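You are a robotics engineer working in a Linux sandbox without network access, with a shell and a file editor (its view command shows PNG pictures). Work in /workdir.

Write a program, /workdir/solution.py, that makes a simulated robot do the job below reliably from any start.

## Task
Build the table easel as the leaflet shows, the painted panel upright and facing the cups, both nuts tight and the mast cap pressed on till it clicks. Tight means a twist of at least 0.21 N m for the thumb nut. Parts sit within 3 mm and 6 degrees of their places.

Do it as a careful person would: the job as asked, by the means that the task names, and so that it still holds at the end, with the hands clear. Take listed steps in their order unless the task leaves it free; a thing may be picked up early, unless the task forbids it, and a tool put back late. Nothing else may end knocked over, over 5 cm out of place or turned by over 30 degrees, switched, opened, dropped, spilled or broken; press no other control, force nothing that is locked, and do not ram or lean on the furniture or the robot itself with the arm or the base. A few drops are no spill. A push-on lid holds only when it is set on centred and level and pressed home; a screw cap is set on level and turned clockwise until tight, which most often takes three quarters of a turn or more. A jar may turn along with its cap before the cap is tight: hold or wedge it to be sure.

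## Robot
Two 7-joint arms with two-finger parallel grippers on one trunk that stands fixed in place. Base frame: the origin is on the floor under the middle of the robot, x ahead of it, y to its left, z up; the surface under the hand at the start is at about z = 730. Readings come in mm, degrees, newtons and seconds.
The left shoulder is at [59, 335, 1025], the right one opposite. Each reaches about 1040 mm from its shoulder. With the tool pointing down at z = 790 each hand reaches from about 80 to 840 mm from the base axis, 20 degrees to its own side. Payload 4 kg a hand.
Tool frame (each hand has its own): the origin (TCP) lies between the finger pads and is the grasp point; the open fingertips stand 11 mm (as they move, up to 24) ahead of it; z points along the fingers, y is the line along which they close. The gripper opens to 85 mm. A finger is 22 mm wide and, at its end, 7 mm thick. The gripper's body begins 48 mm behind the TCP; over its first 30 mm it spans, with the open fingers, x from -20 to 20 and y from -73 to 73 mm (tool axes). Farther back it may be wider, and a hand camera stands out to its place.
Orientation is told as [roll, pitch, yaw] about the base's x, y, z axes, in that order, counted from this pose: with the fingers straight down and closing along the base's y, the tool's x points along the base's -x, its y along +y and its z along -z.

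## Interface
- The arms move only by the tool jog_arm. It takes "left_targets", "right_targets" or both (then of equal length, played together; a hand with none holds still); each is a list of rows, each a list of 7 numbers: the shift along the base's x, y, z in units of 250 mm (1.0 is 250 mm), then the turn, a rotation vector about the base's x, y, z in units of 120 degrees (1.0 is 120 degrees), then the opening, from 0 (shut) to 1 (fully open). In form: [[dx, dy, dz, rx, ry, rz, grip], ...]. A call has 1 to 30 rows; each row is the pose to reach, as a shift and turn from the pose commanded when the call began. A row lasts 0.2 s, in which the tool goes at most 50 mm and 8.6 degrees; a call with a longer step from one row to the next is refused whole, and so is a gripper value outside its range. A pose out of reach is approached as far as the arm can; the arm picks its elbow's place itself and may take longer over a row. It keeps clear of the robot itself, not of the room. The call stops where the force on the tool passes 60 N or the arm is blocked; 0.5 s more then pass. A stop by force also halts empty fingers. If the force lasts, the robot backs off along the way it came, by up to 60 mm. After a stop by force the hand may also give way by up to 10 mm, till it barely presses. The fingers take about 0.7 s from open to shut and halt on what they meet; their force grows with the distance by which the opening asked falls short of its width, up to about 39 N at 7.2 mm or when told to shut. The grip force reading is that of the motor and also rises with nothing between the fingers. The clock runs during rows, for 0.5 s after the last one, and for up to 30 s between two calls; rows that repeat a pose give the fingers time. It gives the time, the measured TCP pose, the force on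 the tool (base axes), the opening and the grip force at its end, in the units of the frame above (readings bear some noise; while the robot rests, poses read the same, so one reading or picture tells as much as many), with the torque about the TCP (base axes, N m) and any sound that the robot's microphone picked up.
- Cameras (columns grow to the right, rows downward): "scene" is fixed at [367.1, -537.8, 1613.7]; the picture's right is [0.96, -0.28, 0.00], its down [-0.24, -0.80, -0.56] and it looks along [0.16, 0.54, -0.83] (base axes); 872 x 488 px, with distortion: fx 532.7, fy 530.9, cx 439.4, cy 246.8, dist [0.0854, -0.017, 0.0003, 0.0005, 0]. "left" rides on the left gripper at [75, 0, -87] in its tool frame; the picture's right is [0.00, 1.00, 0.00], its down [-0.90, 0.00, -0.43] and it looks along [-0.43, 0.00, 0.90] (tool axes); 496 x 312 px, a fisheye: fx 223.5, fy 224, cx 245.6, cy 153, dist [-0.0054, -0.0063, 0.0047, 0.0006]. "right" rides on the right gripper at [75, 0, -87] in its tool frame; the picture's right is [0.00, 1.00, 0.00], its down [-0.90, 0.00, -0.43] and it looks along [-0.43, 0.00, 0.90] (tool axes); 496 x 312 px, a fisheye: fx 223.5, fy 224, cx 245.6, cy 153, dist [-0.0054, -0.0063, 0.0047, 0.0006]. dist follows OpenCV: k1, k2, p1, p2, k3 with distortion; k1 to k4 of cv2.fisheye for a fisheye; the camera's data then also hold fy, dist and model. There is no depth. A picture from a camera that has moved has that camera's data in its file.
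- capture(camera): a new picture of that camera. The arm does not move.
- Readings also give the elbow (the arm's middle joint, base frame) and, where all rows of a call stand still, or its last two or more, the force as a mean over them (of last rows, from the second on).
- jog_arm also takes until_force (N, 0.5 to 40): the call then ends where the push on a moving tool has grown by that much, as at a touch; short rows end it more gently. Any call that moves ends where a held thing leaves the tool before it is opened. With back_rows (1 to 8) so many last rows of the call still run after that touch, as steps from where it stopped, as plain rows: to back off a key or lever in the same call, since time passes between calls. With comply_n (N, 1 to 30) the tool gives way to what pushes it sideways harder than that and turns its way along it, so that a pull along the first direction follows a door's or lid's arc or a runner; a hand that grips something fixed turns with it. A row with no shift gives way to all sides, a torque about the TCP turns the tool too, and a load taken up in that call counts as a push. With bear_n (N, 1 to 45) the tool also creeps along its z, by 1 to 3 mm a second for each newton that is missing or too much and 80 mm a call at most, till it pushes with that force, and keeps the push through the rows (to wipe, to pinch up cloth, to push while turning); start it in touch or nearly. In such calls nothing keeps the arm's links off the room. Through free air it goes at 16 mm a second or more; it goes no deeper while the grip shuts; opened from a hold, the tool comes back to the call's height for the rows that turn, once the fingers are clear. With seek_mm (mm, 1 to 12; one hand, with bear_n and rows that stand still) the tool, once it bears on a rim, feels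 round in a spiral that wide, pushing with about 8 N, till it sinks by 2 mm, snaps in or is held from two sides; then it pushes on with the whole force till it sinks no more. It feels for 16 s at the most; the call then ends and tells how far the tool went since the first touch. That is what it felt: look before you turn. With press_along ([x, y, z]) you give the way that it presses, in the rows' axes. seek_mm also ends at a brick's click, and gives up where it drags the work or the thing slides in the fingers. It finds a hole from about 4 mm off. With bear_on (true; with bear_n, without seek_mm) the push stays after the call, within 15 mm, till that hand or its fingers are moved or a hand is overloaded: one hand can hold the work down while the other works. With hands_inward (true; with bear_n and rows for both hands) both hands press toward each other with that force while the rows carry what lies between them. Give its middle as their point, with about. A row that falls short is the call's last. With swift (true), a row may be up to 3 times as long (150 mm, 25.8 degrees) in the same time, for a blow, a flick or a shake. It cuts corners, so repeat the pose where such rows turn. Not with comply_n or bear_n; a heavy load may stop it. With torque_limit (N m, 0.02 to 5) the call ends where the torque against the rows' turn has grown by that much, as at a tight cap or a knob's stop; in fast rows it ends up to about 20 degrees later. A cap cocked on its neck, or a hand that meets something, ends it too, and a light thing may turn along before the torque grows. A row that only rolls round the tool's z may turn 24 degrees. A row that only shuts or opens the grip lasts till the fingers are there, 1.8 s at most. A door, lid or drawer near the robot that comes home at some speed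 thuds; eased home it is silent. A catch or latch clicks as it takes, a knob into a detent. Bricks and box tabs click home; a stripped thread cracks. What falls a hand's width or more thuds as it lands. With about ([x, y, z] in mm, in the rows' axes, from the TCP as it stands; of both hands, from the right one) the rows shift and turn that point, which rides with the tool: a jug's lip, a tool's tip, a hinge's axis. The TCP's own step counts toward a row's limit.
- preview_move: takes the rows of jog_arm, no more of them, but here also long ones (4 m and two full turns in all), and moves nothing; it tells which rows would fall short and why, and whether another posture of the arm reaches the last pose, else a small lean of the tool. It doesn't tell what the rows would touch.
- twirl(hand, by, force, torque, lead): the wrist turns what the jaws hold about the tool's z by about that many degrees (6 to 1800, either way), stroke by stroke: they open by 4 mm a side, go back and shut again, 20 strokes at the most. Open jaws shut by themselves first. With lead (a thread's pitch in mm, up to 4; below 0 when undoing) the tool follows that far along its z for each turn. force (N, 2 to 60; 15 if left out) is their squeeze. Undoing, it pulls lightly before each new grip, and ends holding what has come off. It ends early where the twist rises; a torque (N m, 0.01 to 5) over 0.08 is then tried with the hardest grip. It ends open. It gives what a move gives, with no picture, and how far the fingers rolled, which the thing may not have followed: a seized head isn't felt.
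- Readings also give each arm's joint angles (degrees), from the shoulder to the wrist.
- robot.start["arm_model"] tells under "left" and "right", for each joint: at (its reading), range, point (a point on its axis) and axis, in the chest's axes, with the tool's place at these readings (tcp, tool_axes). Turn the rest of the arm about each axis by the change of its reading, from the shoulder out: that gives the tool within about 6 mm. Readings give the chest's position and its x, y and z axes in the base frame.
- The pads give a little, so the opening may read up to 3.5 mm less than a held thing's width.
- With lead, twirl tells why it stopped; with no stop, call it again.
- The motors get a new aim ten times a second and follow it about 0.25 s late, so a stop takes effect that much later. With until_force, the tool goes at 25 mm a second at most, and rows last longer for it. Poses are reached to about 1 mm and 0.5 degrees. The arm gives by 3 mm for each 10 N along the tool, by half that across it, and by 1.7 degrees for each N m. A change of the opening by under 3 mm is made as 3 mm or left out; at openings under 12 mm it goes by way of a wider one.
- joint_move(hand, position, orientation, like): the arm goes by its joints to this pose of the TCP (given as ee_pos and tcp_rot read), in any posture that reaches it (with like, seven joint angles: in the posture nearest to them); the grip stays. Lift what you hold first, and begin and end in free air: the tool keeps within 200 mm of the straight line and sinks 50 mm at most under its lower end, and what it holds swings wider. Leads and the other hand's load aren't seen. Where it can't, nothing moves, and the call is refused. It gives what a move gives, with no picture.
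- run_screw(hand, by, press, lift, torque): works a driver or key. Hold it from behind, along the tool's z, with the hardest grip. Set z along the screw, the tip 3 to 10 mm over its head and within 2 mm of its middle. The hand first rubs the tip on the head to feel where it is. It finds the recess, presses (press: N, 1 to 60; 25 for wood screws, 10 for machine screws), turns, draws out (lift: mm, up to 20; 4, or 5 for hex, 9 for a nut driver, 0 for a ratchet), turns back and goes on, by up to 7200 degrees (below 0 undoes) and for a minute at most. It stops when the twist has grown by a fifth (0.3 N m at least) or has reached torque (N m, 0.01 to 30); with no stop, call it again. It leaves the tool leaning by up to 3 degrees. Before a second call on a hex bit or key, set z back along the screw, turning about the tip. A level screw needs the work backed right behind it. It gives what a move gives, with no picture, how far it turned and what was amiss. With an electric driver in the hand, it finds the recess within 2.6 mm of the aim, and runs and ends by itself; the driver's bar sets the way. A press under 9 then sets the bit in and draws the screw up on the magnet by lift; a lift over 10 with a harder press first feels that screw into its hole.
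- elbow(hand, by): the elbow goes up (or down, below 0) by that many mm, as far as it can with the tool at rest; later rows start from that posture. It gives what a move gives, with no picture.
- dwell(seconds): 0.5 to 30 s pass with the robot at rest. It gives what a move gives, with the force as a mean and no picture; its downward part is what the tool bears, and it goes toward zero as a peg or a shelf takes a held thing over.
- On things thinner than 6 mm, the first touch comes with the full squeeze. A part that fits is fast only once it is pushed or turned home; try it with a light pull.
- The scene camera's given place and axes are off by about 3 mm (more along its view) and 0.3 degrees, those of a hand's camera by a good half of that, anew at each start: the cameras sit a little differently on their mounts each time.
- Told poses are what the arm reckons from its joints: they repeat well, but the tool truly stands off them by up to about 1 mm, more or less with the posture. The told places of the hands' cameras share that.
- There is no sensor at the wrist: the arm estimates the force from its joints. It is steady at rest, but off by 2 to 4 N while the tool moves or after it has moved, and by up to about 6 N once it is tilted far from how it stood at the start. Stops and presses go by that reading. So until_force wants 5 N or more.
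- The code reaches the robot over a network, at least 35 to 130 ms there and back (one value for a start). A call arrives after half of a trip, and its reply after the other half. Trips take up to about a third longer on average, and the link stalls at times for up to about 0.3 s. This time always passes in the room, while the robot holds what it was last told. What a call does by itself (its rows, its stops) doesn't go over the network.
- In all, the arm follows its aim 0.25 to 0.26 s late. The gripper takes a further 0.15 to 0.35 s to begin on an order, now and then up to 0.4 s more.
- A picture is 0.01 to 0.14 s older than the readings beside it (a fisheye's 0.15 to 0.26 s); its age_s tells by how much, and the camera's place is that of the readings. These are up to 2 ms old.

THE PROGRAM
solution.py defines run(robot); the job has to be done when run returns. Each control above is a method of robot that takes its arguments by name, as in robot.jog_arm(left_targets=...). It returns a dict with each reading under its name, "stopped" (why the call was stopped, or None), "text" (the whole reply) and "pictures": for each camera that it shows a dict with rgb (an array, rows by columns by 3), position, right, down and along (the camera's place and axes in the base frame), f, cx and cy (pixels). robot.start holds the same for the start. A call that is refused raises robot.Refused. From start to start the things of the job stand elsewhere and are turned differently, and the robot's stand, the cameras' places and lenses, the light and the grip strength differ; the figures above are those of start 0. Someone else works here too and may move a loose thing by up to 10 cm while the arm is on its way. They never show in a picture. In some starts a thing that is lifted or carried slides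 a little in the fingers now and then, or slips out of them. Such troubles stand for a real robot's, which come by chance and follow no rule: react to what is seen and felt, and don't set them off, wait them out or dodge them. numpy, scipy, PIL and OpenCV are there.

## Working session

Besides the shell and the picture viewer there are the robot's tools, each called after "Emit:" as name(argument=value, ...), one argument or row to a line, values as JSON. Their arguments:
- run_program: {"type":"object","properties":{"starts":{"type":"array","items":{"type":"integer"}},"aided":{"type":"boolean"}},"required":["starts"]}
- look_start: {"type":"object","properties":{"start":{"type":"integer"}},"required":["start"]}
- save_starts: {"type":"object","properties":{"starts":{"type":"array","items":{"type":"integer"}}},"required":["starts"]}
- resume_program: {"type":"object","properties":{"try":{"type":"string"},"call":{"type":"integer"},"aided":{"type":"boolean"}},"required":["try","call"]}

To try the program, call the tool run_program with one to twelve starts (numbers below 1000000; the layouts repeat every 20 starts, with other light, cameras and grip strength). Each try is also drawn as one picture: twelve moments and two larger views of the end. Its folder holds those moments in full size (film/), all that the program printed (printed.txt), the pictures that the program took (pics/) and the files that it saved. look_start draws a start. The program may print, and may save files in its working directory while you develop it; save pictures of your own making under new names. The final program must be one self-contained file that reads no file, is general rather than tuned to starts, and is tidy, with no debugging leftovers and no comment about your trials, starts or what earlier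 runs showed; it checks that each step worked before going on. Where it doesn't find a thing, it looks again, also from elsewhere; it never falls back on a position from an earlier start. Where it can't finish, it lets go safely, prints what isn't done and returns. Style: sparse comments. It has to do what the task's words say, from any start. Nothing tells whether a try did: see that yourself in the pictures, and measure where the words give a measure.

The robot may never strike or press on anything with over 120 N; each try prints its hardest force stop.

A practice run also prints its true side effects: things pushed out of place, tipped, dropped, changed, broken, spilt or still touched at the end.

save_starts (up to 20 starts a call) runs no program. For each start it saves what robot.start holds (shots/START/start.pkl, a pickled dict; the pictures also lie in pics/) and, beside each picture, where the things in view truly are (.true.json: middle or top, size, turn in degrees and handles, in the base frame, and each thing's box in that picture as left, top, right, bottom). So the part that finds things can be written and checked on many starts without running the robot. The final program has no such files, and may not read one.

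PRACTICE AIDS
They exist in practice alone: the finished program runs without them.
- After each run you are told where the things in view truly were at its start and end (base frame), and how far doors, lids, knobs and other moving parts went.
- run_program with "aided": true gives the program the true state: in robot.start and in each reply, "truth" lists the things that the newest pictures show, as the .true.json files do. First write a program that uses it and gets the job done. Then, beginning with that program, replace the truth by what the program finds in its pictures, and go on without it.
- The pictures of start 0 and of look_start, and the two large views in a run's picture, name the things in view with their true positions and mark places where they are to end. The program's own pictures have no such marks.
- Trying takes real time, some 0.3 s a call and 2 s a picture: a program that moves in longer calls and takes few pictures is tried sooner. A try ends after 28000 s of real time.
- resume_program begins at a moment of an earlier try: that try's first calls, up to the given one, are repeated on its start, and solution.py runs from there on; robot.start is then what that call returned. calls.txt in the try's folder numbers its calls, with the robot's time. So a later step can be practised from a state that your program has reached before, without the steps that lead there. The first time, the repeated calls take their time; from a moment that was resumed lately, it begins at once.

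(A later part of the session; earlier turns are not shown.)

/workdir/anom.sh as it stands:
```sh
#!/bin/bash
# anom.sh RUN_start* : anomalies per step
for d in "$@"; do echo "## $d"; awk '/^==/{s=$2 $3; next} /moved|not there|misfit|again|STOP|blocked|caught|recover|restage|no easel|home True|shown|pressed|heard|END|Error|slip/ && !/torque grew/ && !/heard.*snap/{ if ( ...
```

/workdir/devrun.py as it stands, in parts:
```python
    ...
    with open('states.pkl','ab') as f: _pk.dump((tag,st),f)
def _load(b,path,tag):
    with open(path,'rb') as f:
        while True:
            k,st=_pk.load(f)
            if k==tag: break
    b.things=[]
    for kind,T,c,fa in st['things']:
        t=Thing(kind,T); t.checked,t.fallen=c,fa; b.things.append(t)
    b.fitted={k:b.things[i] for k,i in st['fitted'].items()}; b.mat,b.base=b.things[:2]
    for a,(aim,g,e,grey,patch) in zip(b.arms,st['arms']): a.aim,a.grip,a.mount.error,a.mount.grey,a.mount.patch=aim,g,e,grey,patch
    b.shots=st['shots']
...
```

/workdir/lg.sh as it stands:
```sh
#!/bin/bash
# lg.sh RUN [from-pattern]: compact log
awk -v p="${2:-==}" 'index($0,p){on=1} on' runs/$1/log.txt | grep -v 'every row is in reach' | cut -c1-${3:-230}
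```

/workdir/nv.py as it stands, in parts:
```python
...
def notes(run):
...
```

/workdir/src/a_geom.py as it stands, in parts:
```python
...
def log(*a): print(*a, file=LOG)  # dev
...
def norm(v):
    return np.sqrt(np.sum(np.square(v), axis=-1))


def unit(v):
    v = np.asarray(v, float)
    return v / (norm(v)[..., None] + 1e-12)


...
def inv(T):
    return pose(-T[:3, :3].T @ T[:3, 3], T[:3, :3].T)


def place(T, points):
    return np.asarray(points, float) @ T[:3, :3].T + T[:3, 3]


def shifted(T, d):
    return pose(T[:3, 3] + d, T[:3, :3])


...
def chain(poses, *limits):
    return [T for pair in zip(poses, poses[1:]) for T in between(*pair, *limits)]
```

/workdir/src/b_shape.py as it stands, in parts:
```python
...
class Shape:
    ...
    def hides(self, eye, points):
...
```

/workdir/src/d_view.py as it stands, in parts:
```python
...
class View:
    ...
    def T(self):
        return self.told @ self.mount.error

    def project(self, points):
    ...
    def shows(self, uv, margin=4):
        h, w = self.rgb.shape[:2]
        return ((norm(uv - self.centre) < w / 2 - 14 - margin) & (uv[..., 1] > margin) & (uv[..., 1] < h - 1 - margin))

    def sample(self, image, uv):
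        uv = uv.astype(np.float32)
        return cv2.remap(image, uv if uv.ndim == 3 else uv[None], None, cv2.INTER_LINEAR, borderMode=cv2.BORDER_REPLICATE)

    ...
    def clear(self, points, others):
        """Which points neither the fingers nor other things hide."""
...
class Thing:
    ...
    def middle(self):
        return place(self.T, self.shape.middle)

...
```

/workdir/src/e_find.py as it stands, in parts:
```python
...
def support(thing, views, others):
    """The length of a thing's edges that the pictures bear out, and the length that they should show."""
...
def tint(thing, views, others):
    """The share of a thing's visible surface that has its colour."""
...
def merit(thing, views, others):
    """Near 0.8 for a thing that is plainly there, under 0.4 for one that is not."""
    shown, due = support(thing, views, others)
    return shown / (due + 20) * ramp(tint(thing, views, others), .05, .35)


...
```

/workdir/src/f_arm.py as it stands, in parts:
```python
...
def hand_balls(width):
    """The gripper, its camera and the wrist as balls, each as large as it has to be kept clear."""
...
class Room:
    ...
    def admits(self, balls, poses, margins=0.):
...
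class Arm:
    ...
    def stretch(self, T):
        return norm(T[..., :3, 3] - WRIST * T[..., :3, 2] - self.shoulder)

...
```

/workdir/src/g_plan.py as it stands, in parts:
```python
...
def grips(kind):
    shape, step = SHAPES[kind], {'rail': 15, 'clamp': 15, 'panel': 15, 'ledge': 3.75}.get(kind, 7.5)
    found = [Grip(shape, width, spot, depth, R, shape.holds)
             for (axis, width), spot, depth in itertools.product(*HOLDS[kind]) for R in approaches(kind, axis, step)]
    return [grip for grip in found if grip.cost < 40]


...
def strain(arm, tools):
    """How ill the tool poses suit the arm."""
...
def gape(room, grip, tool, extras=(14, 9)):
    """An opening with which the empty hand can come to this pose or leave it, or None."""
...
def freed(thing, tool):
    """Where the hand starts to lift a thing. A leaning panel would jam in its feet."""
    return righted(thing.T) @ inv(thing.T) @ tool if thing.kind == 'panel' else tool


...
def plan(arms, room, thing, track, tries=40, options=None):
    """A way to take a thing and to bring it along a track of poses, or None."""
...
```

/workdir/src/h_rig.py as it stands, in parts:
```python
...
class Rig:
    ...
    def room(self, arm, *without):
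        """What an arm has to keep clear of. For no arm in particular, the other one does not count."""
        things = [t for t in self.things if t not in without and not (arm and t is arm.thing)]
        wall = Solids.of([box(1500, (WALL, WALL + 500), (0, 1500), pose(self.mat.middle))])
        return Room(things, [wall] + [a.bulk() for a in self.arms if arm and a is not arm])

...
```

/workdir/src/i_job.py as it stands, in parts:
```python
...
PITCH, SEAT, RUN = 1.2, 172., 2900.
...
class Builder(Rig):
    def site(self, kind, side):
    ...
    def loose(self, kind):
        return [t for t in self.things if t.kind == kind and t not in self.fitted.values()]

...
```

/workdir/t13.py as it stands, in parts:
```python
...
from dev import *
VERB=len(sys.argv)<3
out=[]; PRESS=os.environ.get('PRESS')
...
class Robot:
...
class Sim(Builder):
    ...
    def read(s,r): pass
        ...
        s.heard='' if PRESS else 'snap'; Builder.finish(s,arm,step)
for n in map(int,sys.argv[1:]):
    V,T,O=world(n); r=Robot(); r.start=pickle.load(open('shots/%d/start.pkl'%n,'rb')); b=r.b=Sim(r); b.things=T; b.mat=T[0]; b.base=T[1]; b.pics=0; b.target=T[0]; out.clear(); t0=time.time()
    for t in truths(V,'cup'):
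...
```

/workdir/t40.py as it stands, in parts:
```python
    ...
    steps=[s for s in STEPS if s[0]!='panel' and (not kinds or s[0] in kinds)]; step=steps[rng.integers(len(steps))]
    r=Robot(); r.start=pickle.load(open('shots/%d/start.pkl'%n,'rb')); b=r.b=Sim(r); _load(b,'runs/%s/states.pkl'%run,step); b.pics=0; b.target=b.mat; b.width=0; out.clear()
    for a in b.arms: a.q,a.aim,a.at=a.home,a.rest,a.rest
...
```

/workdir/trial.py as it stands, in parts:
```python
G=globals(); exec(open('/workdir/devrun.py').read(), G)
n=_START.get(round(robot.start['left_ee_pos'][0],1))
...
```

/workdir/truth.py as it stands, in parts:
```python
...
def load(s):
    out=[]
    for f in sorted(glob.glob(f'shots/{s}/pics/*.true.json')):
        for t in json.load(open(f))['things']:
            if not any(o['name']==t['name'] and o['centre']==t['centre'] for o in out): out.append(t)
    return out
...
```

```bash
cd /workdir && W=48 ./anom.sh $(ls runs | grep "^024") | cut -c1-260 | grep -v "^('washer.*slip[^|]*$" | sed 's/|slip? [^|]*//g; s/|heard[^|]*//g' | grep -v "^([^|]*$" | grep -v '^$' | head -90
```

```text
## 024_start12
('upright',-1) | home True left 19.2 off [ 0.1 -0.2 -0. ] [ 1.6 
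('upright',1) |restage upright left w20 [ 0. 0. 80.] c6.0 (z[-0|110 not there #[20] upright m0.01 e[53.7 21.9 0.|125 recover #[21, 22, 23] upright m0.68 e[-18.8 |restage upright left w20 [ 0. 0. 80.] c6.0 (z[ 0| slip? 0.80 0.42 [ 2.3 -0. 16.1 0. 0.7 0. ]
('peg',1) | moved peg 24 50 142 1 [ 1.7 0.2 0. -0. -0.1 -1.
('ledge',0) | slip? 0.72 0.37 [ 0.5 -1.2 -1.8 -1.5 0. -0.2]| slip? 0.90 0.72 [ 0.3 -0.4 -1.3 -0.8 -0. -0.2]
('washer',-1) |394 again #[65] washer m0.54 e[ 0. 0.3 -0.1] t0/
('washer',1) |428 again #[71] washer m0.57 e[-0.1 0.1 -0.1] t0
('panel',0) | moved panel 81 137 268 1 [-2.2 1.1 -0.1 -0. -1.| slip? 0.83 0.71 [-0.1 -4.3 -3.8 -5.7 0. -0. ]| moved panel -6 137 274 1 [-2.9 -1.3 -0. -0.1 -2
('clamp',0) | moved clamp 124 161 285 1 [ 0. -0.1 -0. 0.3 1.5
('cup',1) |END 1161.8 []
## 024_start13
('washer',-1) |275 recover #[49, 50] washer m0.44 e[ 0.5 -0.6 -
('peg',0) | STOP stopped in row 2 (right hand): the held th
('panel',0) | moved panel 58 216 462 1 [-1.6 0.4 -0. 0.2 -1.5| slip? 0.67 0.61 [ 0.4 -1.7 -3.5 3.7 -0.2 -0.2]| moved panel -33 160 365 9 [-4. 3.2 0.2 -0.6 -3.
('cap',0) | slip? 0.66 0.55 [ 0.1 0.1 0.6 2.8 -0. 0. ]| slip? 0.85 0.70 [ 0.1 -0. 0.4 4.6 -0. 0. ]
('cup',1) |END 1133.7 []
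## 024_start15
('washer',-1) | home True left 12.5 off [ 0.4 0.5 -0. ] [ 0.6 -| home True left 8.3 off [ 0.5 1.1 -0. ] [-1.8 0.| slip? 0.16 0.28 [-3. -2. -1.2 -0.1 0.2 -0. ]| home True left 8.9 off [ 0.2 1.2 -0. ] [-0.7 -1| home True left 8.9 off [-0.3 -0.7 0. ] [-0.1 0.| ho
('nut',1) | heard thud| STOP stopped in row 16 (right hand): the held t|642 recover #[87, 88] nut m0.59 e[-0.1 0.8 -0.1]
('mast',0) |859 recover #[98, 99] mast m0.73 e[ 0.2 0.4 -0.1| heard thud| STOP stopped in row 8 (left hand): the held thi|883 recover #[102, 103] mast m0.82 e[-0. 0.4 -0.| slip? 0.53 0.48 [ 1.1 0. -0.3 -0.2 3.3 -0. ]
('panel',0) | moved panel 83 225 452 5 [-2.5 0.6 -0.1 0. -1.5| moved panel 0 225 446 4 [-3.7 -0.7 -0. 0. -3.5 
('cup',1) | shown peg 2 9| shown washer 12 45|END 1234.8 []
## 024_start16
|restage cup right w38 [ 0. 0. 18.] c7.0 (z[ 0.5 
('washer',1) |379 again #[67] washer m0.26 e[-0.1 0.1 -0.1] t0
('peg',0) |924 recover #[90, 91] peg m0.61 e[-0. 0.1 -0.6] | STOP stopped in row 2 (left hand): the held thi
('panel',0) | moved panel 15 242 459 0 [-2.6 0.9 -0.1 0.3 -1.| slip? 0.82 0.72 [-0.1 1.4 -3.4 4.5 0.1 0. ]| moved panel 15 223 360 6 [-3.6 -1.3 -0.1 0.2 -3
('cap',0) | home True left 1.5 off [-0. -0.1 0. ] [ 1.2 -1.
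('cup',1) | shown peg 1 3| shown cup 157 319|END 1237.3 []
## 024_start17
('upright',1) |70 not there #[17] upright m0.00 e[ 59.9 -17.2 0|74 recover #[18, 19] upright m0.86 e[-0.7 -1.1 0|121 recover #[25, 26] upright m0.80 e[ 0.6 -0.6 
('ledge',0) | slip? 0.69 0.55 [ 0.8 1.2 -2.9 2. -0. 0.6]| slip? 0.89 0.70 [ 0.4 0.4 -2.1 1.1 -0.1 0.2]| moved upright 30 85 166 3 [ 0.7 -0.7 0. 0.3 0.4
('washer',1) |415 again #[70] washer m0.24 e[-0.3 -0.1 -0.1] t|418 again #[71] washer m0.06 e[-0.2 0.1 -0.2] t0| self.recover(thing)| File "solution.py", line 1623, in recover|END 477.1 ['the washer was lost; still to fit: w
## 024_start18
('upright',-1) |restage upright left w20 [ 0. 0. 128.] c11.5 (z[
('upright',1) |restage upright left w20 [ 0. 0. 128.] c11.5 (z[|148 not there #[21] upright m0.05 e[-63.9 17.5 0|152 recover #[22, 23] upright m0.85 e[ 0.1 0. -0|restage upright left w20 [ 0. 0. 128.] c11.5 (z[
('ledge',0) | slip? 0.73 0.46 [ 0.8 1.1 -2. 1.5 -0.1 0.4]
('washer',1) |465 again #[71] washer m0.60 e[-0.4 0. -0. ] t0/
('panel',0) | moved panel 86 220 457 2 [-1.7 1.1 -0.1 0. -1.5| moved panel 5 221 454 2 [-4.2 -0.7 -0. 0. -3.8 
('cap',0) | home True left 4.9 off [ 0. -0.5 0. ] [-1.5 -1.
('cup',1) |END 1316.4 []
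## 024_start2
|restage cup left w38 [ 0. 0. 18.] c7.8 (z[ 0.1 -| slip? 0.71 0.28 [ 1.7 0.1 0.3 0. 8.8 -2.4]
('upright',1) |restage upright left w20 [ 0. 0. 80.] c6.0 (z[-0
('ledge',0) | slip? 0.75 0.40 [ 0.8 0.8 -2.3 1.6 -0. 0.4]| slip? 0.90 0.58 [ 0.5 0.5 -2.5 1.6 -0.1 0.3]
('rail',0) |restage rail left w26 [ 0. 0. 11.] c5.3 (z[-0. -| caught -2.6 [-0.8 1.3 0.8]| caught -2.5 [-0.7 1.4 0.1]
('washer',1) |438 again #[74] washer m0.59 e[ 0.6 -1.2 -0. ] t
('nut',1) | moved upright 40 58 88 0 [-0.7 0.2 0. -0.1 -0.4
('peg',0) | STOP stopped in row 2 (left hand): the held thi
('panel',0) | moved panel 71 144 374 3 [-2.6 0.7 -0.2 -0.3 -1| moved panel 25 208 455 2 [-3.8 -0.1 0. -0. -3.3
('clamp',0) | moved clamp 114 145 295 1 [ 0. -0.4 -0. 0. 2.1 
('cap',0) | slip? 0.86 0.67 [-0.9 -0. 1.6 -0. 3. 0. ]
('cup',1) | slip? 0.32 0.33 [ 0.8 1. -2. 3.9 -2.3 0.5]| moved cup -9 41 211 4 [ 0.8 1. -2. 3.9 -2.3 0.5| slip? 0.70 0.43 [ 0.3 -0.2 -2.9 -3.4 2. -0.5]| moved clamp 106 152 442 11 [-0. -0.1 0. -0.2 2.| shown washer 20 54| shown washer 34 70| shown cup 131 343|E
## 024_start23
('upright',-1) |restage upright left w20 [ 0. 0. 80.] c6.1 (z[-0| slip? 0.76 0.71 [ 1. 0. -0. -0. 0.3 0. ]
('upright',1) |restage upright right w20 [ 0. 0. 80.] c6.0 (z[ 
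('washer',1) |393 again #[65] washer m0.50 e[-0.2 -1. -0.1] t0
('nut',1) | moved upright 27 44 84 2 [-1.1 -0. 0. -0. -0.6 
('peg',0) | STOP stopped in row 2 (left hand): the held thi
('panel',0) | moved panel 94 188 447 3 [-2.6 0.7 -0.2 0. -1.5| moved panel 49 204 445 4 [-4. 0.1 -0.1 0.1 -3.3
('cap',0) | moved mast 11 27 25 1 [ 1.2 1.8 -0. -0. 0.1 0. | home True left 9.1 off [ 0.1 -0.8 0. ] [-2.9 -0| home True left 9.1 off [ 0.4 -0.8 0. ] [-0.9 -2| home True left 8.9 off [ 1. -0.2 -0. ] [-0.5 -2| caught -0.0 [-1.7 -2.1 0.3]| home True left 9.0 off 
('cup',1) | moved upright 68 88 140 2 [-0.4 -0.6 0. 0.3 -0.| moved clamp 70 145 427 6 [ 0.6 -0.1 0. -0.3 3.8|END 1123.6 []
## 024_start29
|restage cup right w38 [ 0. 0. 18.] c7.8 (z[ 0.5 | slip? 0.29 0.24 [ 2.2 -0.1 1.4 -0. 10. 0.1]| moved cup 72 102 229 15 [ 2.2 -0.1 1.4 -0. 10. 
('upright',-1) | moved base 54 90 132 13 [-3. -2. -0.1 -0. 0. -0
('ledge',0) | STOP stopped in row 3 (left hand): the held thi|235 recover #[45, 46] ledge m0.66 e[-1.3 0.6 -0.| slip? 0.08 0.58 [ 1.7 0.8 -5.7 -3.1 0.3 -0.7]| moved ledge 7 164 390 9 [ 1.7 0.8 -5.7 -3.1 0.3
('rail',0) | slip? 0.80 0.53 [-0.1 -1.1 -2. -0.2 -0. -0. ]| caught -3.4 [-0.7 -0.3 0.1]| caught -3.5 [-0.6 -0.5 -0.7]| slip? 0.83 0.59 [-0. -1.3 -2.2 0.4 -0.1 -0.1]| caught -3.3 [-0.9 -0.6 -0.8]| caught -3.2 [ 0. -0.4 -1.5]| caught -3.4 [-0.2 -1.3 0. ]| slip? 
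('nut',1) | moved nut 101 103 183 14 [-2.9 2.9 -0.1 2.1 -0.
('peg',0) | moved rail 30 49 146 3 [ 1. -2. 0.1 1.8 -0. 0.8| STOP stopped in row 2 (left hand): the held thi
('panel',0) | moved panel 58 222 370 4 [-1.3 0.1 -0.1 0.3 -1.| moved base 514 615 1990 20 [ 2.8 2.1 0. 0. -0. | moved panel -14 107 367 4 [-4.2 -0.4 -0. 0. -2.
('clamp',0) | moved mast 48 68 77 0 [ 1. 0.1 0. -0.1 -0. 0.4]
('cup',-1) | moved cup 66 127 354 2 [-2.9 0.8 -0. -0. -0.1 -
('cup',1) | moved base 558 793 2048 23 [ 3.8 2.8 0. 0. -0. | moved base 155 341 1404 8 [-3. -0.8 0. -0. -0. | shown rail 153 311|END 1200.7 []
## 024_start34
('upright',-1) |restage upright left w20 [ 0. 0. 80.] c6.0 (z[ 0| home True left 19.4 off [0.2 0.3 0. ] [-2. 1.9 | home True left 19.4 off [-0.2 -0.4 -0. ] [-2. 2| caught -0.0 [-1.2 2.5 2.6]| home True left 20.1 off [-0.1 -0.1 -0. ] [-0.9 | home True left 20.0
('peg',-1) | moved peg 36 66 139 2 [ 2.2 -0.3 0. 0. 0. 1.5]| moved base 419 442 1027 23 [ 2.9 0.2 0. -0. -0.
('ledge',0) | slip? 0.80 0.32 [ 0.6 -1.1 -1.4 -1.2 0.1 -0.1]| slip? 0.89 0.69 [ 0.3 -0.6 -1.3 -0.8 -0. -0.1]
('washer',-1) | slip? 0.87 0.20 [ 1.9 0.6 -1.1 0. -0. -0. ]|440 again #[75] washer m0.58 e[-0.6 1.2 0.2] t0/
('washer',1) |484 again #[81] washer m0.70 e[-0.6 0.2 -0.1] t0
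('peg',0) | STOP stopped in row 2 (right hand): the held th
('panel',0) | self.restage(thing, track)| File "solution.py", line 1962, in restage|END 954.7 ['there is no way to take the panel; s
## 024_start6
('upright',1) |restage upright left w20 [ 0. 0. 80.] c6.0 (z[ 0
('ledge',0) | slip? 0.74 0.54 [ 0.7 0.7 -2.1 1.4 -0. 0.4]
('rail',0) | heard thud| STOP stopped in row 12 (left hand): the held th|271 recover #[48, 49] rail m0.70 e[ 0.2 -0.7 -0.|322 recover #[54, 55] rail m0.81 e[-0.2 0.1 -0.2
('washer',-1) |399 again #[68] washer m0.53 e[-0.2 -0.7 -0.1] t
('washer',1) |451 again #[74] washer m0.45 e[-0.4 -0.8 -0.1] t
('nut',1) | shown base 289 784|647 no easel #[85] base m0.47|misfit| moved base 656 657 1613 16 [ 1.7 0.3 -0. 0. 0. 
('peg',0) | STOP stopped in row 2 (right hand): the held th
('panel',0) | moved panel 34 139 272 0 [-2.1 -0.3 -0.1 0. -1.| slip? 0.72 0.69 [-0.7 -5. -4.2 -4. 0.5 0.1]| moved panel -3 111 279 1 [-3.9 -0.3 -0. -0.2 -3
```

```bash
cd /workdir && sed -n '/^def support/,/^def merit/p' src/e_find.py; grep -n "'washer'\|'nut'" src/c_parts.py | head -3; sed -n '/^def colour\|^TINTS\|^def tints/,/^$/p' src/*.py | head -30; grep -n "def .*tint\|def colours\|def paint" src/*.py; python nv.py 024_start17 67,69,70,71,64 240 25
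```

```text
def support(thing, views, others):
    """The length of a thing's edges that the pictures bear out, and the length that they should show."""
    sums = np.zeros(2)
    for view in views:
        points, across, rims, _ = thing.outline(view, others)
        if len(points):
            found, strength, scale = view.edges(place(thing.T, points), across @ thing.T[:3, :3].T, 2.5)
            weight = np.minimum(scale * thing.shape.step, 4) * np.where(rims, 1, .6)
            sums += [weight @ (ramp(strength, 2, 7) * np.exp(-(found / (.7 + .25 * scale)) ** 2)), weight.sum()]
    return sums


def tint(thing, views, others):
    """The share of a thing's visible surface that has its colour."""
    shape, sums = thing.shape, np.array([.2, .5])
    for view in views:
        eye = place(inv(thing.T), view.T[:3, 3])
        faces = shape.faces[np.sum(shape.faces[:, 1] * unit(eye - shape.faces[:, 0]), 1) > .3, 0]
        # The panel's edges are bare wood.
        faces = place(thing.T, faces[~shape.hides(eye, faces) & ((thing.kind != 'panel') | (faces[:, 0] < -1.9))])
        faces = faces[view.shows(view.project(faces)) & view.clear(faces, [t for t in others if t is not thing])]
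        if len(faces):
            weight = (300 / norm(thing.middle - view.T[:3, 3])) ** 2
            sums += [view.likeness([shape.colour], view.project(faces))[0].sum() * weight, len(faces) * weight]
    return sums[0] / sums[1]


def merit(thing, views, others):
24:    'washer': Shape('slate', [rod(11, 0, 4)], [rod(4.5, 0, 4)], step=2., rough=.25),
25:    'nut': Shape('brass', [rod(7, 0, 4), rod(13.55, 4, 14)], [rod(3.9, 0, 14)], step=2., rough=.3),
59:    'washer': ([LEVEL], [], 360),
src/e_find.py:138:def tint(thing, views, others):
```

View /workdir/tmp/a.png

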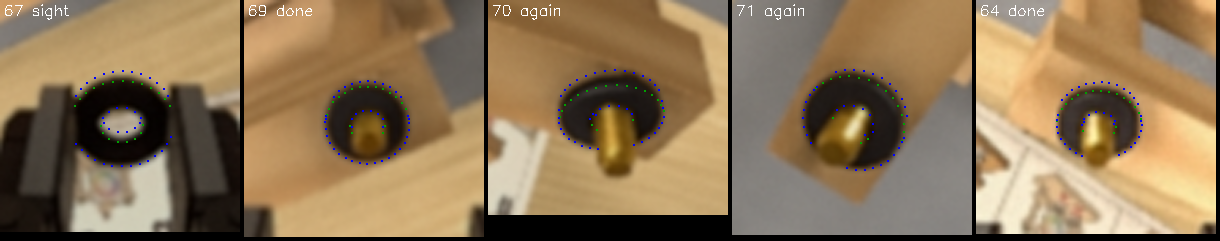

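```bash
cd /workdir && sed -n 38,56p src/d_view.py; grep -n "def likeness" -A22 src/d_view.py; sed -n '/^class View/,/def project/p' src/d_view.py; cat nv.py | head -30
```

```text
def ramp(value, low, high):
    return np.clip((value - low) / (high - low), 0, 1)


# Likeness from brightness, warmth and redness, all measured against the mat's grey.
COLOURS = {
    'grey': lambda light, warm, red: ramp(np.abs(warm), .25, .12) * ramp(np.abs(light + .1), .7, .45),
    'slate': lambda light, warm, red: ramp(np.abs(warm), .3, .15) * ramp(light, .1, -.2) * ramp(light, -1.5, -1.1),
    'white': lambda light, warm, red: ramp(np.abs(warm), .38, .22) * (.6 * ramp(light, -1.2, -.8) + .4 * ramp(light, .05, .3)),
    'wood': lambda light, warm, red: ramp(warm, .15, .3) * (.5 + .5 * ramp(red, .28, .36)) * ramp(red, .6, .5) * ramp(red, .08, .16),
    'brown': lambda light, warm, red: ramp(warm, .12, .28) * ramp(red, .4, .5) * ramp(light, .1, -.15),
    'brass': lambda light, warm, red: ramp(warm, .5, .75) * ramp(red, .38, .3),
    'paint': lambda light, warm, red: np.maximum(ramp(warm, -.2, -.5), ramp(red, -.8, -2.)),
}


def camera_pose(picture):
    return squared(pose(picture['position'], np.transpose([picture[k] for k in ('right', 'down', 'along')])))

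108:    def likeness(self, colours, uv):
109-        rgb = self.sample(self.rgb, uv).reshape(*uv.shape[:-1], 3)
110-        r, g, b = np.moveaxis(np.log(rgb + np.float32(8)) - self.grey.astype(np.float32), -1, 0)
111-        warm, red = r - b, (r - g) / np.maximum(r - b, .1)
112-        glare = {'wood': ((rgb[..., 0] > 243) & (warm > .08)) * np.float32(.8),
113-                 'brass': (rgb[..., 1] > 235) * (.3 + .7 * ramp(warm, .3, .6))}
114-        return [np.maximum(COLOURS[k](g, warm, red), glare.get(k, 0)) for k in colours]
115-
116-    def clear(self, points, others):
117-        """Which points neither the fingers nor other things hide."""
118-        eye = self.T[:3, 3]
119-        enter, leave = self.fingers.spans(eye, points)
120-        free = (leave - enter).max(1, initial=0) < .004
121-        if len(points):
122-            sight = unit(points - eye)
123-            for thing in others:
124-                to = thing.middle - eye
125-                near = (norm(cross(sight, to)) < thing.shape.radius) & free
126-                if near.any():
127-                    back = inv(thing.T)
128-                    free[near] = ~thing.shape.hides(place(back, eye), place(back, points[near] - sight[near] * 1.5))
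129-        return free
130-
class View:
    """A hand camera's picture. The mount is its correction, which all its pictures share."""

    def __init__(self, picture, tool, width, mount):
        self.rgb = np.ascontiguousarray(picture['rgb'])
        self.focal = np.array([picture['f'], picture['fy']])
        self.centre = np.array([picture['cx'], picture['cy']])
        self.bend = picture['dist']
        self.told = camera_pose(picture)
        self.tool, self.width, self.mount = tool, width, mount
        self.fingers = fingers(width).moved(tool)
        mix = np.array([[.33, .8, .6], [.33, 0, -1.2], [.33, -.8, .6]], np.float32)
        self.image = self.rgb.astype(np.float32) @ mix
        self.grey = self.mat_colour()

    @property
    def T(self):
        return self.told @ self.mount.error

    def project(self, points):
# helpers to replay the notes of a run
from dev import *
class N: pass
def notes(run):
    out=[]; M={}
    with open('/workdir/runs/%s/notes.pkl'%run,'rb') as f:
        while True:
            try: d=pickle.load(f)
            except EOFError: break
            focal,centre,bend,told,err,grey=d['cam']; m=Mount(); m.grey=grey
            pic=dict(rgb=cv2.imdecode(d['png'],1),f=focal[0],fy=focal[1],cx=centre[0],cy=centre[1],dist=bend,position=told[:3,3],right=told[:3,0],down=told[:3,1],along=told[:3,2])
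            v=View(pic,d['tool'],d['width'],m); m.error=err; m.grey=v.grey=grey; v.truth=d['truth']; v.number=d['n']; v.tag=d['tag']; v.before=d.get('before')
            v.things=[Thing(k,T) for k,T,_ in d['things']]; v.focus=[t for t,x in zip(v.things,d['things']) if x[2]]
            out.append(v)
    return out
def pick(V,n): return [v for v in V if v.number==n][-1]
def show(run,nums,size=560,pad=25,extra=()):
    V=notes(run); ims=[]
    for n in nums:
        v=pick(V,n); im=draw(v,v.focus+[t for t in v.things if t.kind in extra],crop=v.focus[:1],others=v.things,pad=pad,size=size).copy()
        cv2.putText(im,'%d %s'%(n,v.tag),(3,15),0,.5,(255,255,255),1); ims.append(im)
    sheet(ims)
if __name__=='__main__':
    show(sys.argv[1],list(map(int,sys.argv[2].split(','))),*map(int,sys.argv[3:]))
```

```bash
cd /workdir && cat > t45.py <<'E'
from nv import *
import glob
rows={}
for r in sorted(os.listdir('runs')):
    if not r.startswith(('020','021','024')) or not os.path.exists('runs/%s/notes.pkl'%r): continue
    for v in notes(r):
        if v.tag in('done','take','again','inspect') and v.focus:
            t=v.focus[0]; others=[o for o in v.things if o is not t]
            s,d=support(t,[v],others); tn=tint(t,[v],others)
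            eye=place(inv(t.T),v.T[:3,3]); F=t.shape.faces; f=F[np.sum(F[:,1]*unit(eye-F[:,0]),1)>.3,0]; f=place(t.T,f[~t.shape.hides(eye,f)]); f=f[v.shows(v.project(f))&v.clear(f,others)]
            if len(f)<3: continue
            c=np.median(np.log(v.sample(v.rgb,v.project(f)).reshape(-1,3)+8)-v.grey,0)
            rows.setdefault((t.kind,v.tag if v.tag in('done','take') else 'other'),[]).append((s/(d+20),d,tn,c[1],c[0]-c[2],merit(t,[v],others)))
np.set_printoptions(precision=2,suppress=True,linewidth=200)
for k in sorted(rows):
    a=np.array(rows[k]); print(k,len(a),'edge',np.percentile(a[:,0],[0,5,50]),'due',np.percentile(a[:,1],[0,50]).round(),'tint',np.percentile(a[:,2],[0,5,50]),'merit',np.percentile(a[:,5],[0,5]), *(('light',np.percentile(a[:,3],[0,5,50,100]),'warm',np.percentile(a[:,4],[0,50,100])) if k[0]=='washer' else ()))
E
python t45.py
```

```text
('cap', 'done') 21 edge [0.43 0.44 0.54] due [ 83. 106.] tint [0.46 0.49 0.61] merit [0.43 0.44]
('cap', 'other') 38 edge [0.41 0.43 0.56] due [ 72. 115.] tint [0.44 0.47 0.82] merit [0.41 0.43]
('cap', 'take') 22 edge [0.41 0.47 0.62] due [ 85. 103.] tint [0.37 0.54 0.85] merit [0.41 0.47]
('clamp', 'done') 22 edge [0.58 0.61 0.67] due [310. 343.] tint [0.83 0.88 0.98] merit [0.58 0.61]
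('clamp', 'other') 33 edge [0.23 0.29 0.66] due [198. 485.] tint [0.86 0.89 0.98] merit [0.23 0.29]
('clamp', 'take') 22 edge [0.6  0.7  0.84] due [370. 430.] tint [0.93 0.94 0.99] merit [0.6 0.7]
('cup', 'done') 43 edge [0.14 0.54 0.76] due [136. 314.] tint [0.   0.32 0.62] merit [0.  0.4]
('cup', 'other') 85 edge [0.12 0.39 0.71] due [182. 235.] tint [0.   0.61 0.84] merit [0.   0.39]
('cup', 'take') 59 edge [0.37 0.42 0.71] due [214. 361.] tint [0.53 0.58 0.75] merit [0.37 0.42]
('ledge', 'done') 27 edge [0.5  0.58 0.64] due [471. 560.] tint [0.9  0.95 0.99] merit [0.5  0.58]
('ledge', 'other') 2 edge [0.71 0.71 0.73] due [692. 710.] tint [0.88 0.88 0.9 ] merit [0.71 0.71]
('ledge', 'take') 28 edge [0.6  0.62 0.74] due [656. 711.] tint [0.91 0.92 0.97] merit [0.6  0.62]
('mast', 'done') 26 edge [0.67 0.69 0.75] due [227. 246.] tint [0.79 0.9  0.98] merit [0.67 0.69]
('mast', 'other') 3 edge [0.57 0.58 0.65] due [321. 331.] tint [0.92 0.92 0.99] merit [0.57 0.58]
('mast', 'take') 29 edge [0.74 0.74 0.79] due [244. 331.] tint [0.66 0.74 0.97] merit [0.74 0.74]
('nut', 'done') 52 edge [0.62 0.65 0.77] due [116. 179.] tint [0.23 0.41 0.99] merit [0.37 0.61]
('nut', 'other') 79 edge [0.56 0.63 0.75] due [149. 217.] tint [0.72 0.88 0.99] merit [0.56 0.63]
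('nut', 'take') 61 edge [0.6  0.69 0.77] due [123. 178.] tint [0.26 0.88 0.94] merit [0.54 0.65]
('panel', 'done') 23 edge [0.57 0.62 0.77] due [225. 368.] tint [0.4 0.4 0.4] merit [0.57 0.62]
('panel', 'take') 25 edge [0.51 0.54 0.84] due [222. 373.] tint [0.4 0.4 0.4] merit [0.51 0.54]
('peg', 'done') 82 edge [0.31 0.4  0.56] due [22. 98.] tint [0.28 0.36 0.55] merit [0.31 0.38]
('peg', 'other') 6 edge [0.58 0.61 0.77] due [156. 196.] tint [0.88 0.89 0.93] merit [0.58 0.61]
('peg', 'take') 89 edge [0.48 0.52 0.66] due [134. 143.] tint [0.78 0.85 0.92] merit [0.48 0.52]
('rail', 'done') 27 edge [0.67 0.69 0.73] due [296. 376.] tint [0.59 0.68 0.92] merit [0.67 0.69]
('rail', 'other') 16 edge [0.66 0.67 0.79] due [305. 406.] tint [0.63 0.81 0.97] merit [0.66 0.67]
('rail', 'take') 31 edge [0.78 0.8  0.88] due [296. 398.] tint [0.85 0.86 0.96] merit [0.78 0.8 ]
('upright', 'done') 56 edge [0.78 0.79 0.84] due [314. 420.] tint [0.86 0.92 0.94] merit [0.78 0.79]
('upright', 'other') 28 edge [0.57 0.61 0.84] due [334. 363.] tint [0.57 0.71 0.89] merit [0.57 0.61]
('upright', 'take') 74 edge [0.56 0.75 0.86] due [375. 491.] tint [0.5  0.57 0.86] merit [0.56 0.75]
('washer', 'done') 54 edge [0.4  0.48 0.59] due [113. 129.] tint [0.02 0.04 0.17] merit [0. 0.] light [-1.48 -1.37 -1.19 -0.78] warm [0.22 0.35 0.5 ]
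('washer', 'other') 33 edge [0.48 0.49 0.55] due [130. 176.] tint [0.08 0.17 0.49] merit [0.06 0.21] light [-1.34 -1.32 -0.79 -0.2 ] warm [0.05 0.24 0.4 ]
('washer', 'take') 57 edge [0.55 0.57 0.65] due [128. 153.] tint [0.68 0.74 0.81] merit [0.55 0.57] light [-1.06 -1.03 -0.82 -0.3 ] warm [0.05 0.1  0.18]/workdir/t45.py:12: RuntimeWarning: divide by zero encountered in log
  c=np.median(np.log(v.sample(v.rgb,v.project(f)).reshape(-1,3)+8)-v.grey,0)
```

```bash
cd /workdir && grep -n "cup m0.[01]" runs/024_start*/log.txt | cut -c1-170 | head; cat > t46.py <<'E'
# why does the plan fail?  t46.py RUN kind side
import dev
from dev import *
src=open('t13.py').read(); exec(src[src.index('VERB='):src.index('for n in map(int')].replace("VERB=len(sys.argv)<3","VERB=1"))
s2=open('devrun.py').read(); import pickle as _pk; exec(s2[s2.index('def _load'):s2.index('_fit0=')])
run=sys.argv[1]; step=(sys.argv[2],int(sys.argv[3])); n=int(run.split('start')[1])%20
r=Robot(); r.start=pickle.load(open('shots/%d/start.pkl'%n,'rb')); b=r.b=Sim(r); _load(b,'runs/%s/states.pkl'%run,step); b.pics=0; b.target=b.mat; b.width=0
for a in b.arms: a.q,a.aim,a.at=a.home,a.rest,a.rest
t=b.loose(step[0])[0]; track=b.site(*step).track; room=b.room(None,t)
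print(t.middle,t.T[:3,:3].round(2),[(o.kind,o.middle.round()) for o in b.things if norm(o.middle-t.middle)<200 or o.kind=='leaflet'])
print('plan',plan(b.arms,room,t,track))
for g in grips(t.kind):
    for arm in b.arms:
        T=t.T@g.T; s=[strain(arm,T)]+[strain(arm,P@g.T) for P in track]
        if np.isfinite(s).all(): print(arm.name,g.spot,T[:3,2].round(1),T[:3,0].round(1),'%.0f'%arm.stretch(T),gape(room,g,T),room.admits(hand_balls(4),[shifted(freed(t,T),Z*d) for d in (8,18,30)],6),gape(room,g,track[-1]@g.T),room.admits(hand_balls(4),np.array(chain(track,12))@g.T,1))
E
python t46.py 024_start34 panel 0 | cut -c1-400 | head -50
```

```text
[ 749.06 -295.41  818.74] [[ 1.    0.   -0.06]
 [-0.    1.    0.01]
 [ 0.06 -0.01  1.  ]] [('leaflet', array([974.,  18., 858.])), ('panel', array([ 749., -295.,  819.])), ('cup', array([ 844., -275.,  746.])), ('feet', array([ 754., -296.,  754.])), ('cradle', array([ 578., -280.,  748.])), ('cradle', array([ 614., -228.,  748.])), ('cradle', array([ 614., -175.,  748.]))]
plan <dev.Plan object at 0x7f2263725a90>
right [  0. -46. 138.] [ 0.1 -0.  -1. ] [-0. -1.  0.] 690 18 True 18 True
right [  0. -46. 138.] [ 0.1  0.3 -1. ] [ 0.  -1.  -0.3] 693 18 True 18 True
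right [  0. -46. 138.] [ 0.1  0.5 -0.9] [ 0.  -0.9 -0.5] 702 18 True 18 True
right [  0. -46. 138.] [ 0.   0.7 -0.7] [ 0.  -0.7 -0.7] 716 18 True 18 True
right [  0. -46. 138.] [ 0.1 -0.  -1. ] [ 0.  1. -0.] 690 18 True 18 True
right [  0. -46. 138.] [ 0.1  0.3 -1. ] [-0.   1.   0.3] 693 18 True 18 True
right [  0. -46. 138.] [ 0.1  0.5 -0.9] [-0.   0.9  0.5] 702 18 True 18 True
right [  0. -46. 138.] [ 0.   0.7 -0.7] [-0.   0.7  0.7] 716 18 True 18 True
right [  0. -46. 120.] [ 0.1 -0.  -1. ] [-0. -1.  0.] 687 18 True None False
right [  0. -46. 120.] [ 0.1  0.3 -1. ] [ 0.  -1.  -0.3] 690 18 True None False
right [  0. -46. 120.] [ 0.1  0.5 -0.9] [ 0.  -0.9 -0.5] 700 18 True None False
right [  0. -46. 120.] [ 0.   0.7 -0.7] [ 0.  -0.7 -0.7] 715 18 True None False
right [  0. -46. 120.] [ 0.1 -0.  -1. ] [ 0.  1. -0.] 687 18 True None False
right [  0. -46. 120.] [ 0.1  0.3 -1. ] [-0.   1.   0.3] 690 18 True None False
right [  0. -46. 120.] [ 0.1  0.5 -0.9] [-0.   0.9  0.5] 700 18 True None False
right [  0. -46. 120.] [ 0.   0.7 -0.7] [-0.   0.7  0.7] 715 18 True None False
right [  0. -36. 138.] [ 0.1 -0.  -1. ] [-0. -1.  0.] 690 18 True 18 True
right [  0. -36. 138.] [ 0.1  0.3 -1. ] [ 0.  -1.  -0.3] 692 18 True 18 True
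right [  0. -36. 138.] [ 0.1  0.5 -0.9] [ 0.  -0.9 -0.5] 700 18 True 18 True
right [  0. -36. 138.] [ 0.   0.7 -0.7] [ 0.  -0.7 -0.7] 713 18 True 18 True
right [  0. -36. 138.] [ 0.   0.9 -0.5] [ 0.1 -0.5 -0.9] 730 18 True None False
right [  0. -36. 138.] [ 0.1 -0.  -1. ] [ 0.  1. -0.] 690 18 True 18 True
right [  0. -36. 138.] [ 0.1  0.3 -1. ] [-0.   1.   0.3] 692 18 True 18 True
right [  0. -36. 138.] [ 0.1  0.5 -0.9] [-0.   0.9  0.5] 700 18 True 18 True
right [  0. -36. 138.] [ 0.   0.7 -0.7] [-0.   0.7  0.7] 713 18 True 18 True
right [  0. -36. 138.] [ 0.   0.9 -0.5] [-0.1  0.5  0.9] 730 18 True None False
right [  0. -36. 120.] [ 0.1 -0.  -1. ] [-0. -1.  0.] 687 18 True None False
right [  0. -36. 120.] [ 0.1  0.3 -1. ] [ 0.  -1.  -0.3] 689 18 True None False
right [  0. -36. 120.] [ 0.1  0.5 -0.9] [ 0.  -0.9 -0.5] 698 18 True None False
right [  0. -36. 120.] [ 0.   0.7 -0.7] [ 0.  -0.7 -0.7] 712 18 True None False
right [  0. -36. 120.] [ 0.   0.9 -0.5] [ 0.1 -0.5 -0.9] 731 18 True None False
right [  0. -36. 120.] [ 0.1 -0.  -1. ] [ 0.  1. -0.] 687 18 True None False
right [  0. -36. 120.] [ 0.1  0.3 -1. ] [-0.   1.   0.3] 689 18 True None False
right [  0. -36. 120.] [ 0.1  0.5 -0.9] [-0.   0.9  0.5] 698 18 True None False
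right [  0. -36. 120.] [ 0.   0.7 -0.7] [-0.   0.7  0.7] 712 18 True None False
right [  0. -36. 120.] [ 0.   0.9 -0.5] [-0.1  0.5  0.9] 731 18 True None False
right [  0.  36. 138.] [ 0.1  0.3 -1. ] [ 0.  -1.  -0.3] 688 18 True None False
right [  0.  36. 138.] [ 0.1  0.5 -0.9] [ 0.  -0.9 -0.5] 688 18 True None False
right [  0.  36. 138.] [ 0.   0.7 -0.7] [ 0.  -0.7 -0.7] 694 18 True None False
right [  0.  36. 138.] [ 0.   0.9 -0.5] [ 0.1 -0.5 -0.9] 706 18 True None False
right [  0.  36. 138.] [ 0.1  0.3 -1. ] [-0.   1.   0.3] 688 18 True None False
right [  0.  36. 138.] [ 0.1  0.5 -0.9] [-0.   0.9  0.5] 688 18 True None False
right [  0.  36. 138.] [ 0.   0.7 -0.7] [-0.   0.7  0.7] 694 18 True None False
right [  0.  36. 138.] [ 0.   0.9 -0.5] [-0.1  0.5  0.9] 706 18 True None False
right [  0.  36. 120.] [ 0.1  0.3 -1. ] [ 0.  -1.  -0.3] 685 18 True None False
right [  0.  36. 120.] [ 0.1  0.5 -0.9] [ 0.  -0.9 -0.5] 685 18 True None False
```

```bash
cd /workdir && f(){ ./lg.sh $1 "$2" 215 | awk 'NR>1 && /^==/{exit} {print}' | sed 's/  */ /g; s/\[ /[/g' | grep -v "^plan\|^==\|^ grip\|unwound"; }; echo A; f 024_start15 "('washer', -1" | head -22; echo B; f 024_start23 "('cap', 0" | head -24
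```

```text
A
223 take #[47] washer m0.65 e[0.2 0.1 -0.4] t0/0 [-0. 0.1 -0. 0. -0. -0. ]
232 sight #[49] washer m0.08 e[-0.2 0.4 -1. ] t0/0 upright m0.48 e[1.7 1.3 0. ] t0/0 hold [0.1 -0.1 0.1 -0. -0.3 -0. ] site [-0.1 0.1 -0. 0. 0. 0. ]
233 sight #[50] washer m0.07 e[-0.1 0.3 -0.7] t0/0 upright m0.62 e[1.5 1.9 0. ] t0/0 hold [-0.2 -0. -0.1 0. 0.1 -0. ] site [-0.2 1.1 0. 0. 0. 0. ]
 home True left 12.5 off [0.4 0.5 -0. ] [0.6 -0.2 0.1] [-0.04 0.07 0.24]
 miss [-0.11 -0.5 2.41 0.1 0.19 0.33]
 home True left 8.3 off [0.5 1.1 -0. ] [-1.8 0. 3.1] [-0.09 -0.37 0.19]
 slip? 0.16 0.28 [-3. -2. -1.2 -0.1 0.2 -0. ]
244 sight #[51] washer m0.03 e[-0.7 0.8 -0.6] t0/33 upright m0.60 e[0.8 0.8 -0. ] t0/0 hold [-0.1 0.1 -0.2 -0. 0.2 0. ] site [-0.9 -0.1 -0. 0. 0. 0. ]
 home True left 8.9 off [0.2 1.2 -0. ] [-0.7 -1. 1.5] [0.16 -0.07 0.24]
 home True left 8.9 off [-0.3 -0.7 0. ] [-0.1 0.3 2.4] [-0.15 -0.12 0. ]
 home True left 8.3 off [-1.6 0.2 -0. ] [-1.1 0.7 3.6] [-0.19 -0.36 0.17]
 slip? 0.48 0.22 [-2.8 -1.9 -1.3 -0.1 0.1 0. ]
260 sight #[52] washer m0.05 e[-0. 1.2 -0.6] t0/32 upright m0.64 e[0.4 0.2 -0. ] t1/0 hold [-0.4 0. -0.3 0. -0. 0. ] site [-0.6 -0.6 -0. 0. 0. 0. ]
 home True left 8.6 off [0.7 1.9 -0. ] [0.6 -0.4 2.8] [0. -0.17 0.11]
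 caught -1.8 [-0.4 -1.5 2. ]
 home True left 8.8 off [1.8 0.7 0. ] [-1. -0.9 1.1] [0.03 -0.22 0.11]
275 sight #[53] washer m0.08 e[0.9 1.5 0.3] t0/31 upright m0.63 e[0.5 0.7 0. ] t1/0 hold [-0.7 -0. -0.5 -0. -0.1 0. ] site [0.3 0.6 0.1 0. 0. 0. ]
 home True left 9.0 off [-0.6 0.8 -0. ] [0.7 -1. 3. ] [0.04 0.01 0.16]
 home True left 8.7 off [0.4 -0.8 0. ] [0.2 -0.2 1.8] [0.01 -0.15 0.14]
 home True left 8.7 off [0.3 1.3 -0. ] [2. -0.8 2.2] [0.21 0.26 0.03]
 slip? 0.52 0.31 [-3.5 -2.3 -1.6 -0.1 0.1 0. ]
291 sight #[54] washer m0.04 e[0.8 1.7 -0.6] t0/31 upright m0.64 e[0.7 0.6 0. ] t0/0 hold [-0.4 -0.1 -0.3 0. 0. 0. ] site [0.4 -0.1 -0. 0. 0. 0. ]
B
942 inspect #[107, 108] cap m0.70
953 take #[109] cap m0.64 [0.2 0.5 0.2 0. 0. 0.1]
 moved mast 11 27 25 1 [1.2 1.8 -0. -0. 0.1 0. ]
962 sight #[111] cap m0.29 mast m0.58 e[1.2 1.8 -0.1] t0/1 hold [-0.1 -0.1 -0.2 -0. -0.1 -0. ] site [1.3 2.7 -0. -0. 0.1 -0.2]
964 sight #[112] cap m0.28 mast m0.20 e[1.4 2.1 -0.1] t0/1 hold [-0. -0. -0. 0. 0. 0.] site [0.2 0.3 0. -0. 0. 0. ]
 home True left 9.1 off [0.1 -0.8 0. ] [-2.9 -0.9 0.9] [-0.19 -0.08 0.19]
 miss [0.82 -0.74 2.64 -0.45 -0.19 -0.17]
 home True left 9.1 off [0.4 -0.8 0. ] [-0.9 -2.2 0.8] [-0.2 -0.01 0.1 ]
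975 sight #[113] cap m0.35 mast m0.33 e[1.8 2.9 -0. ] t0/0 hold [0.1 0.1 0. -0. 0. -0. ] site [0.4 -0.1 0. 0. 0. 0.1]
 miss [-0.13 0.07 2.44 -0.77 -0.14 -0.36]
 home True left 8.9 off [1. -0.2 -0. ] [-0.5 -2. 1. ] [-0.02 -0.07 0.03]
 miss [0.84 -0.21 2.83 0.11 0.03 0.14]
 caught -0.0 [-1.7 -2.1 0.3]
 home True left 9.0 off [-0.5 -0.2 0. ] [-0.1 -0.5 -1.4] [-0.38 0.03 0.22]
 moved mast 12 23 48 0 [-0.4 -2.3 0.1 0.3 0.4 -0.1]
991 sight #[114] cap m0.32 mast m0.28 e[1.3 0.5 0.1] t0/0 hold [0. -0. 0. -0. -0. -0.] site [-0.2 -2.7 0.1 0.3 0.4 -0. ]
 miss [0.17 -0.26 2.93 -0.85 -0.36 0.01]
 home False left 1.1 off [-1.3 0.5 0. ] [-1.1 -0.5 3.1] [-0.39 -0.07 0.21]
 heard snap
 pushed -0.0012331695848633566 [-1.2 -2.5 1. ]
 miss [-0.42 -0.1 0.94 -0.61 -0.22 -0.04]
1000 done #[115] cap m0.59 [-1.1 0.2 0. 0. 0. 0.1]
```

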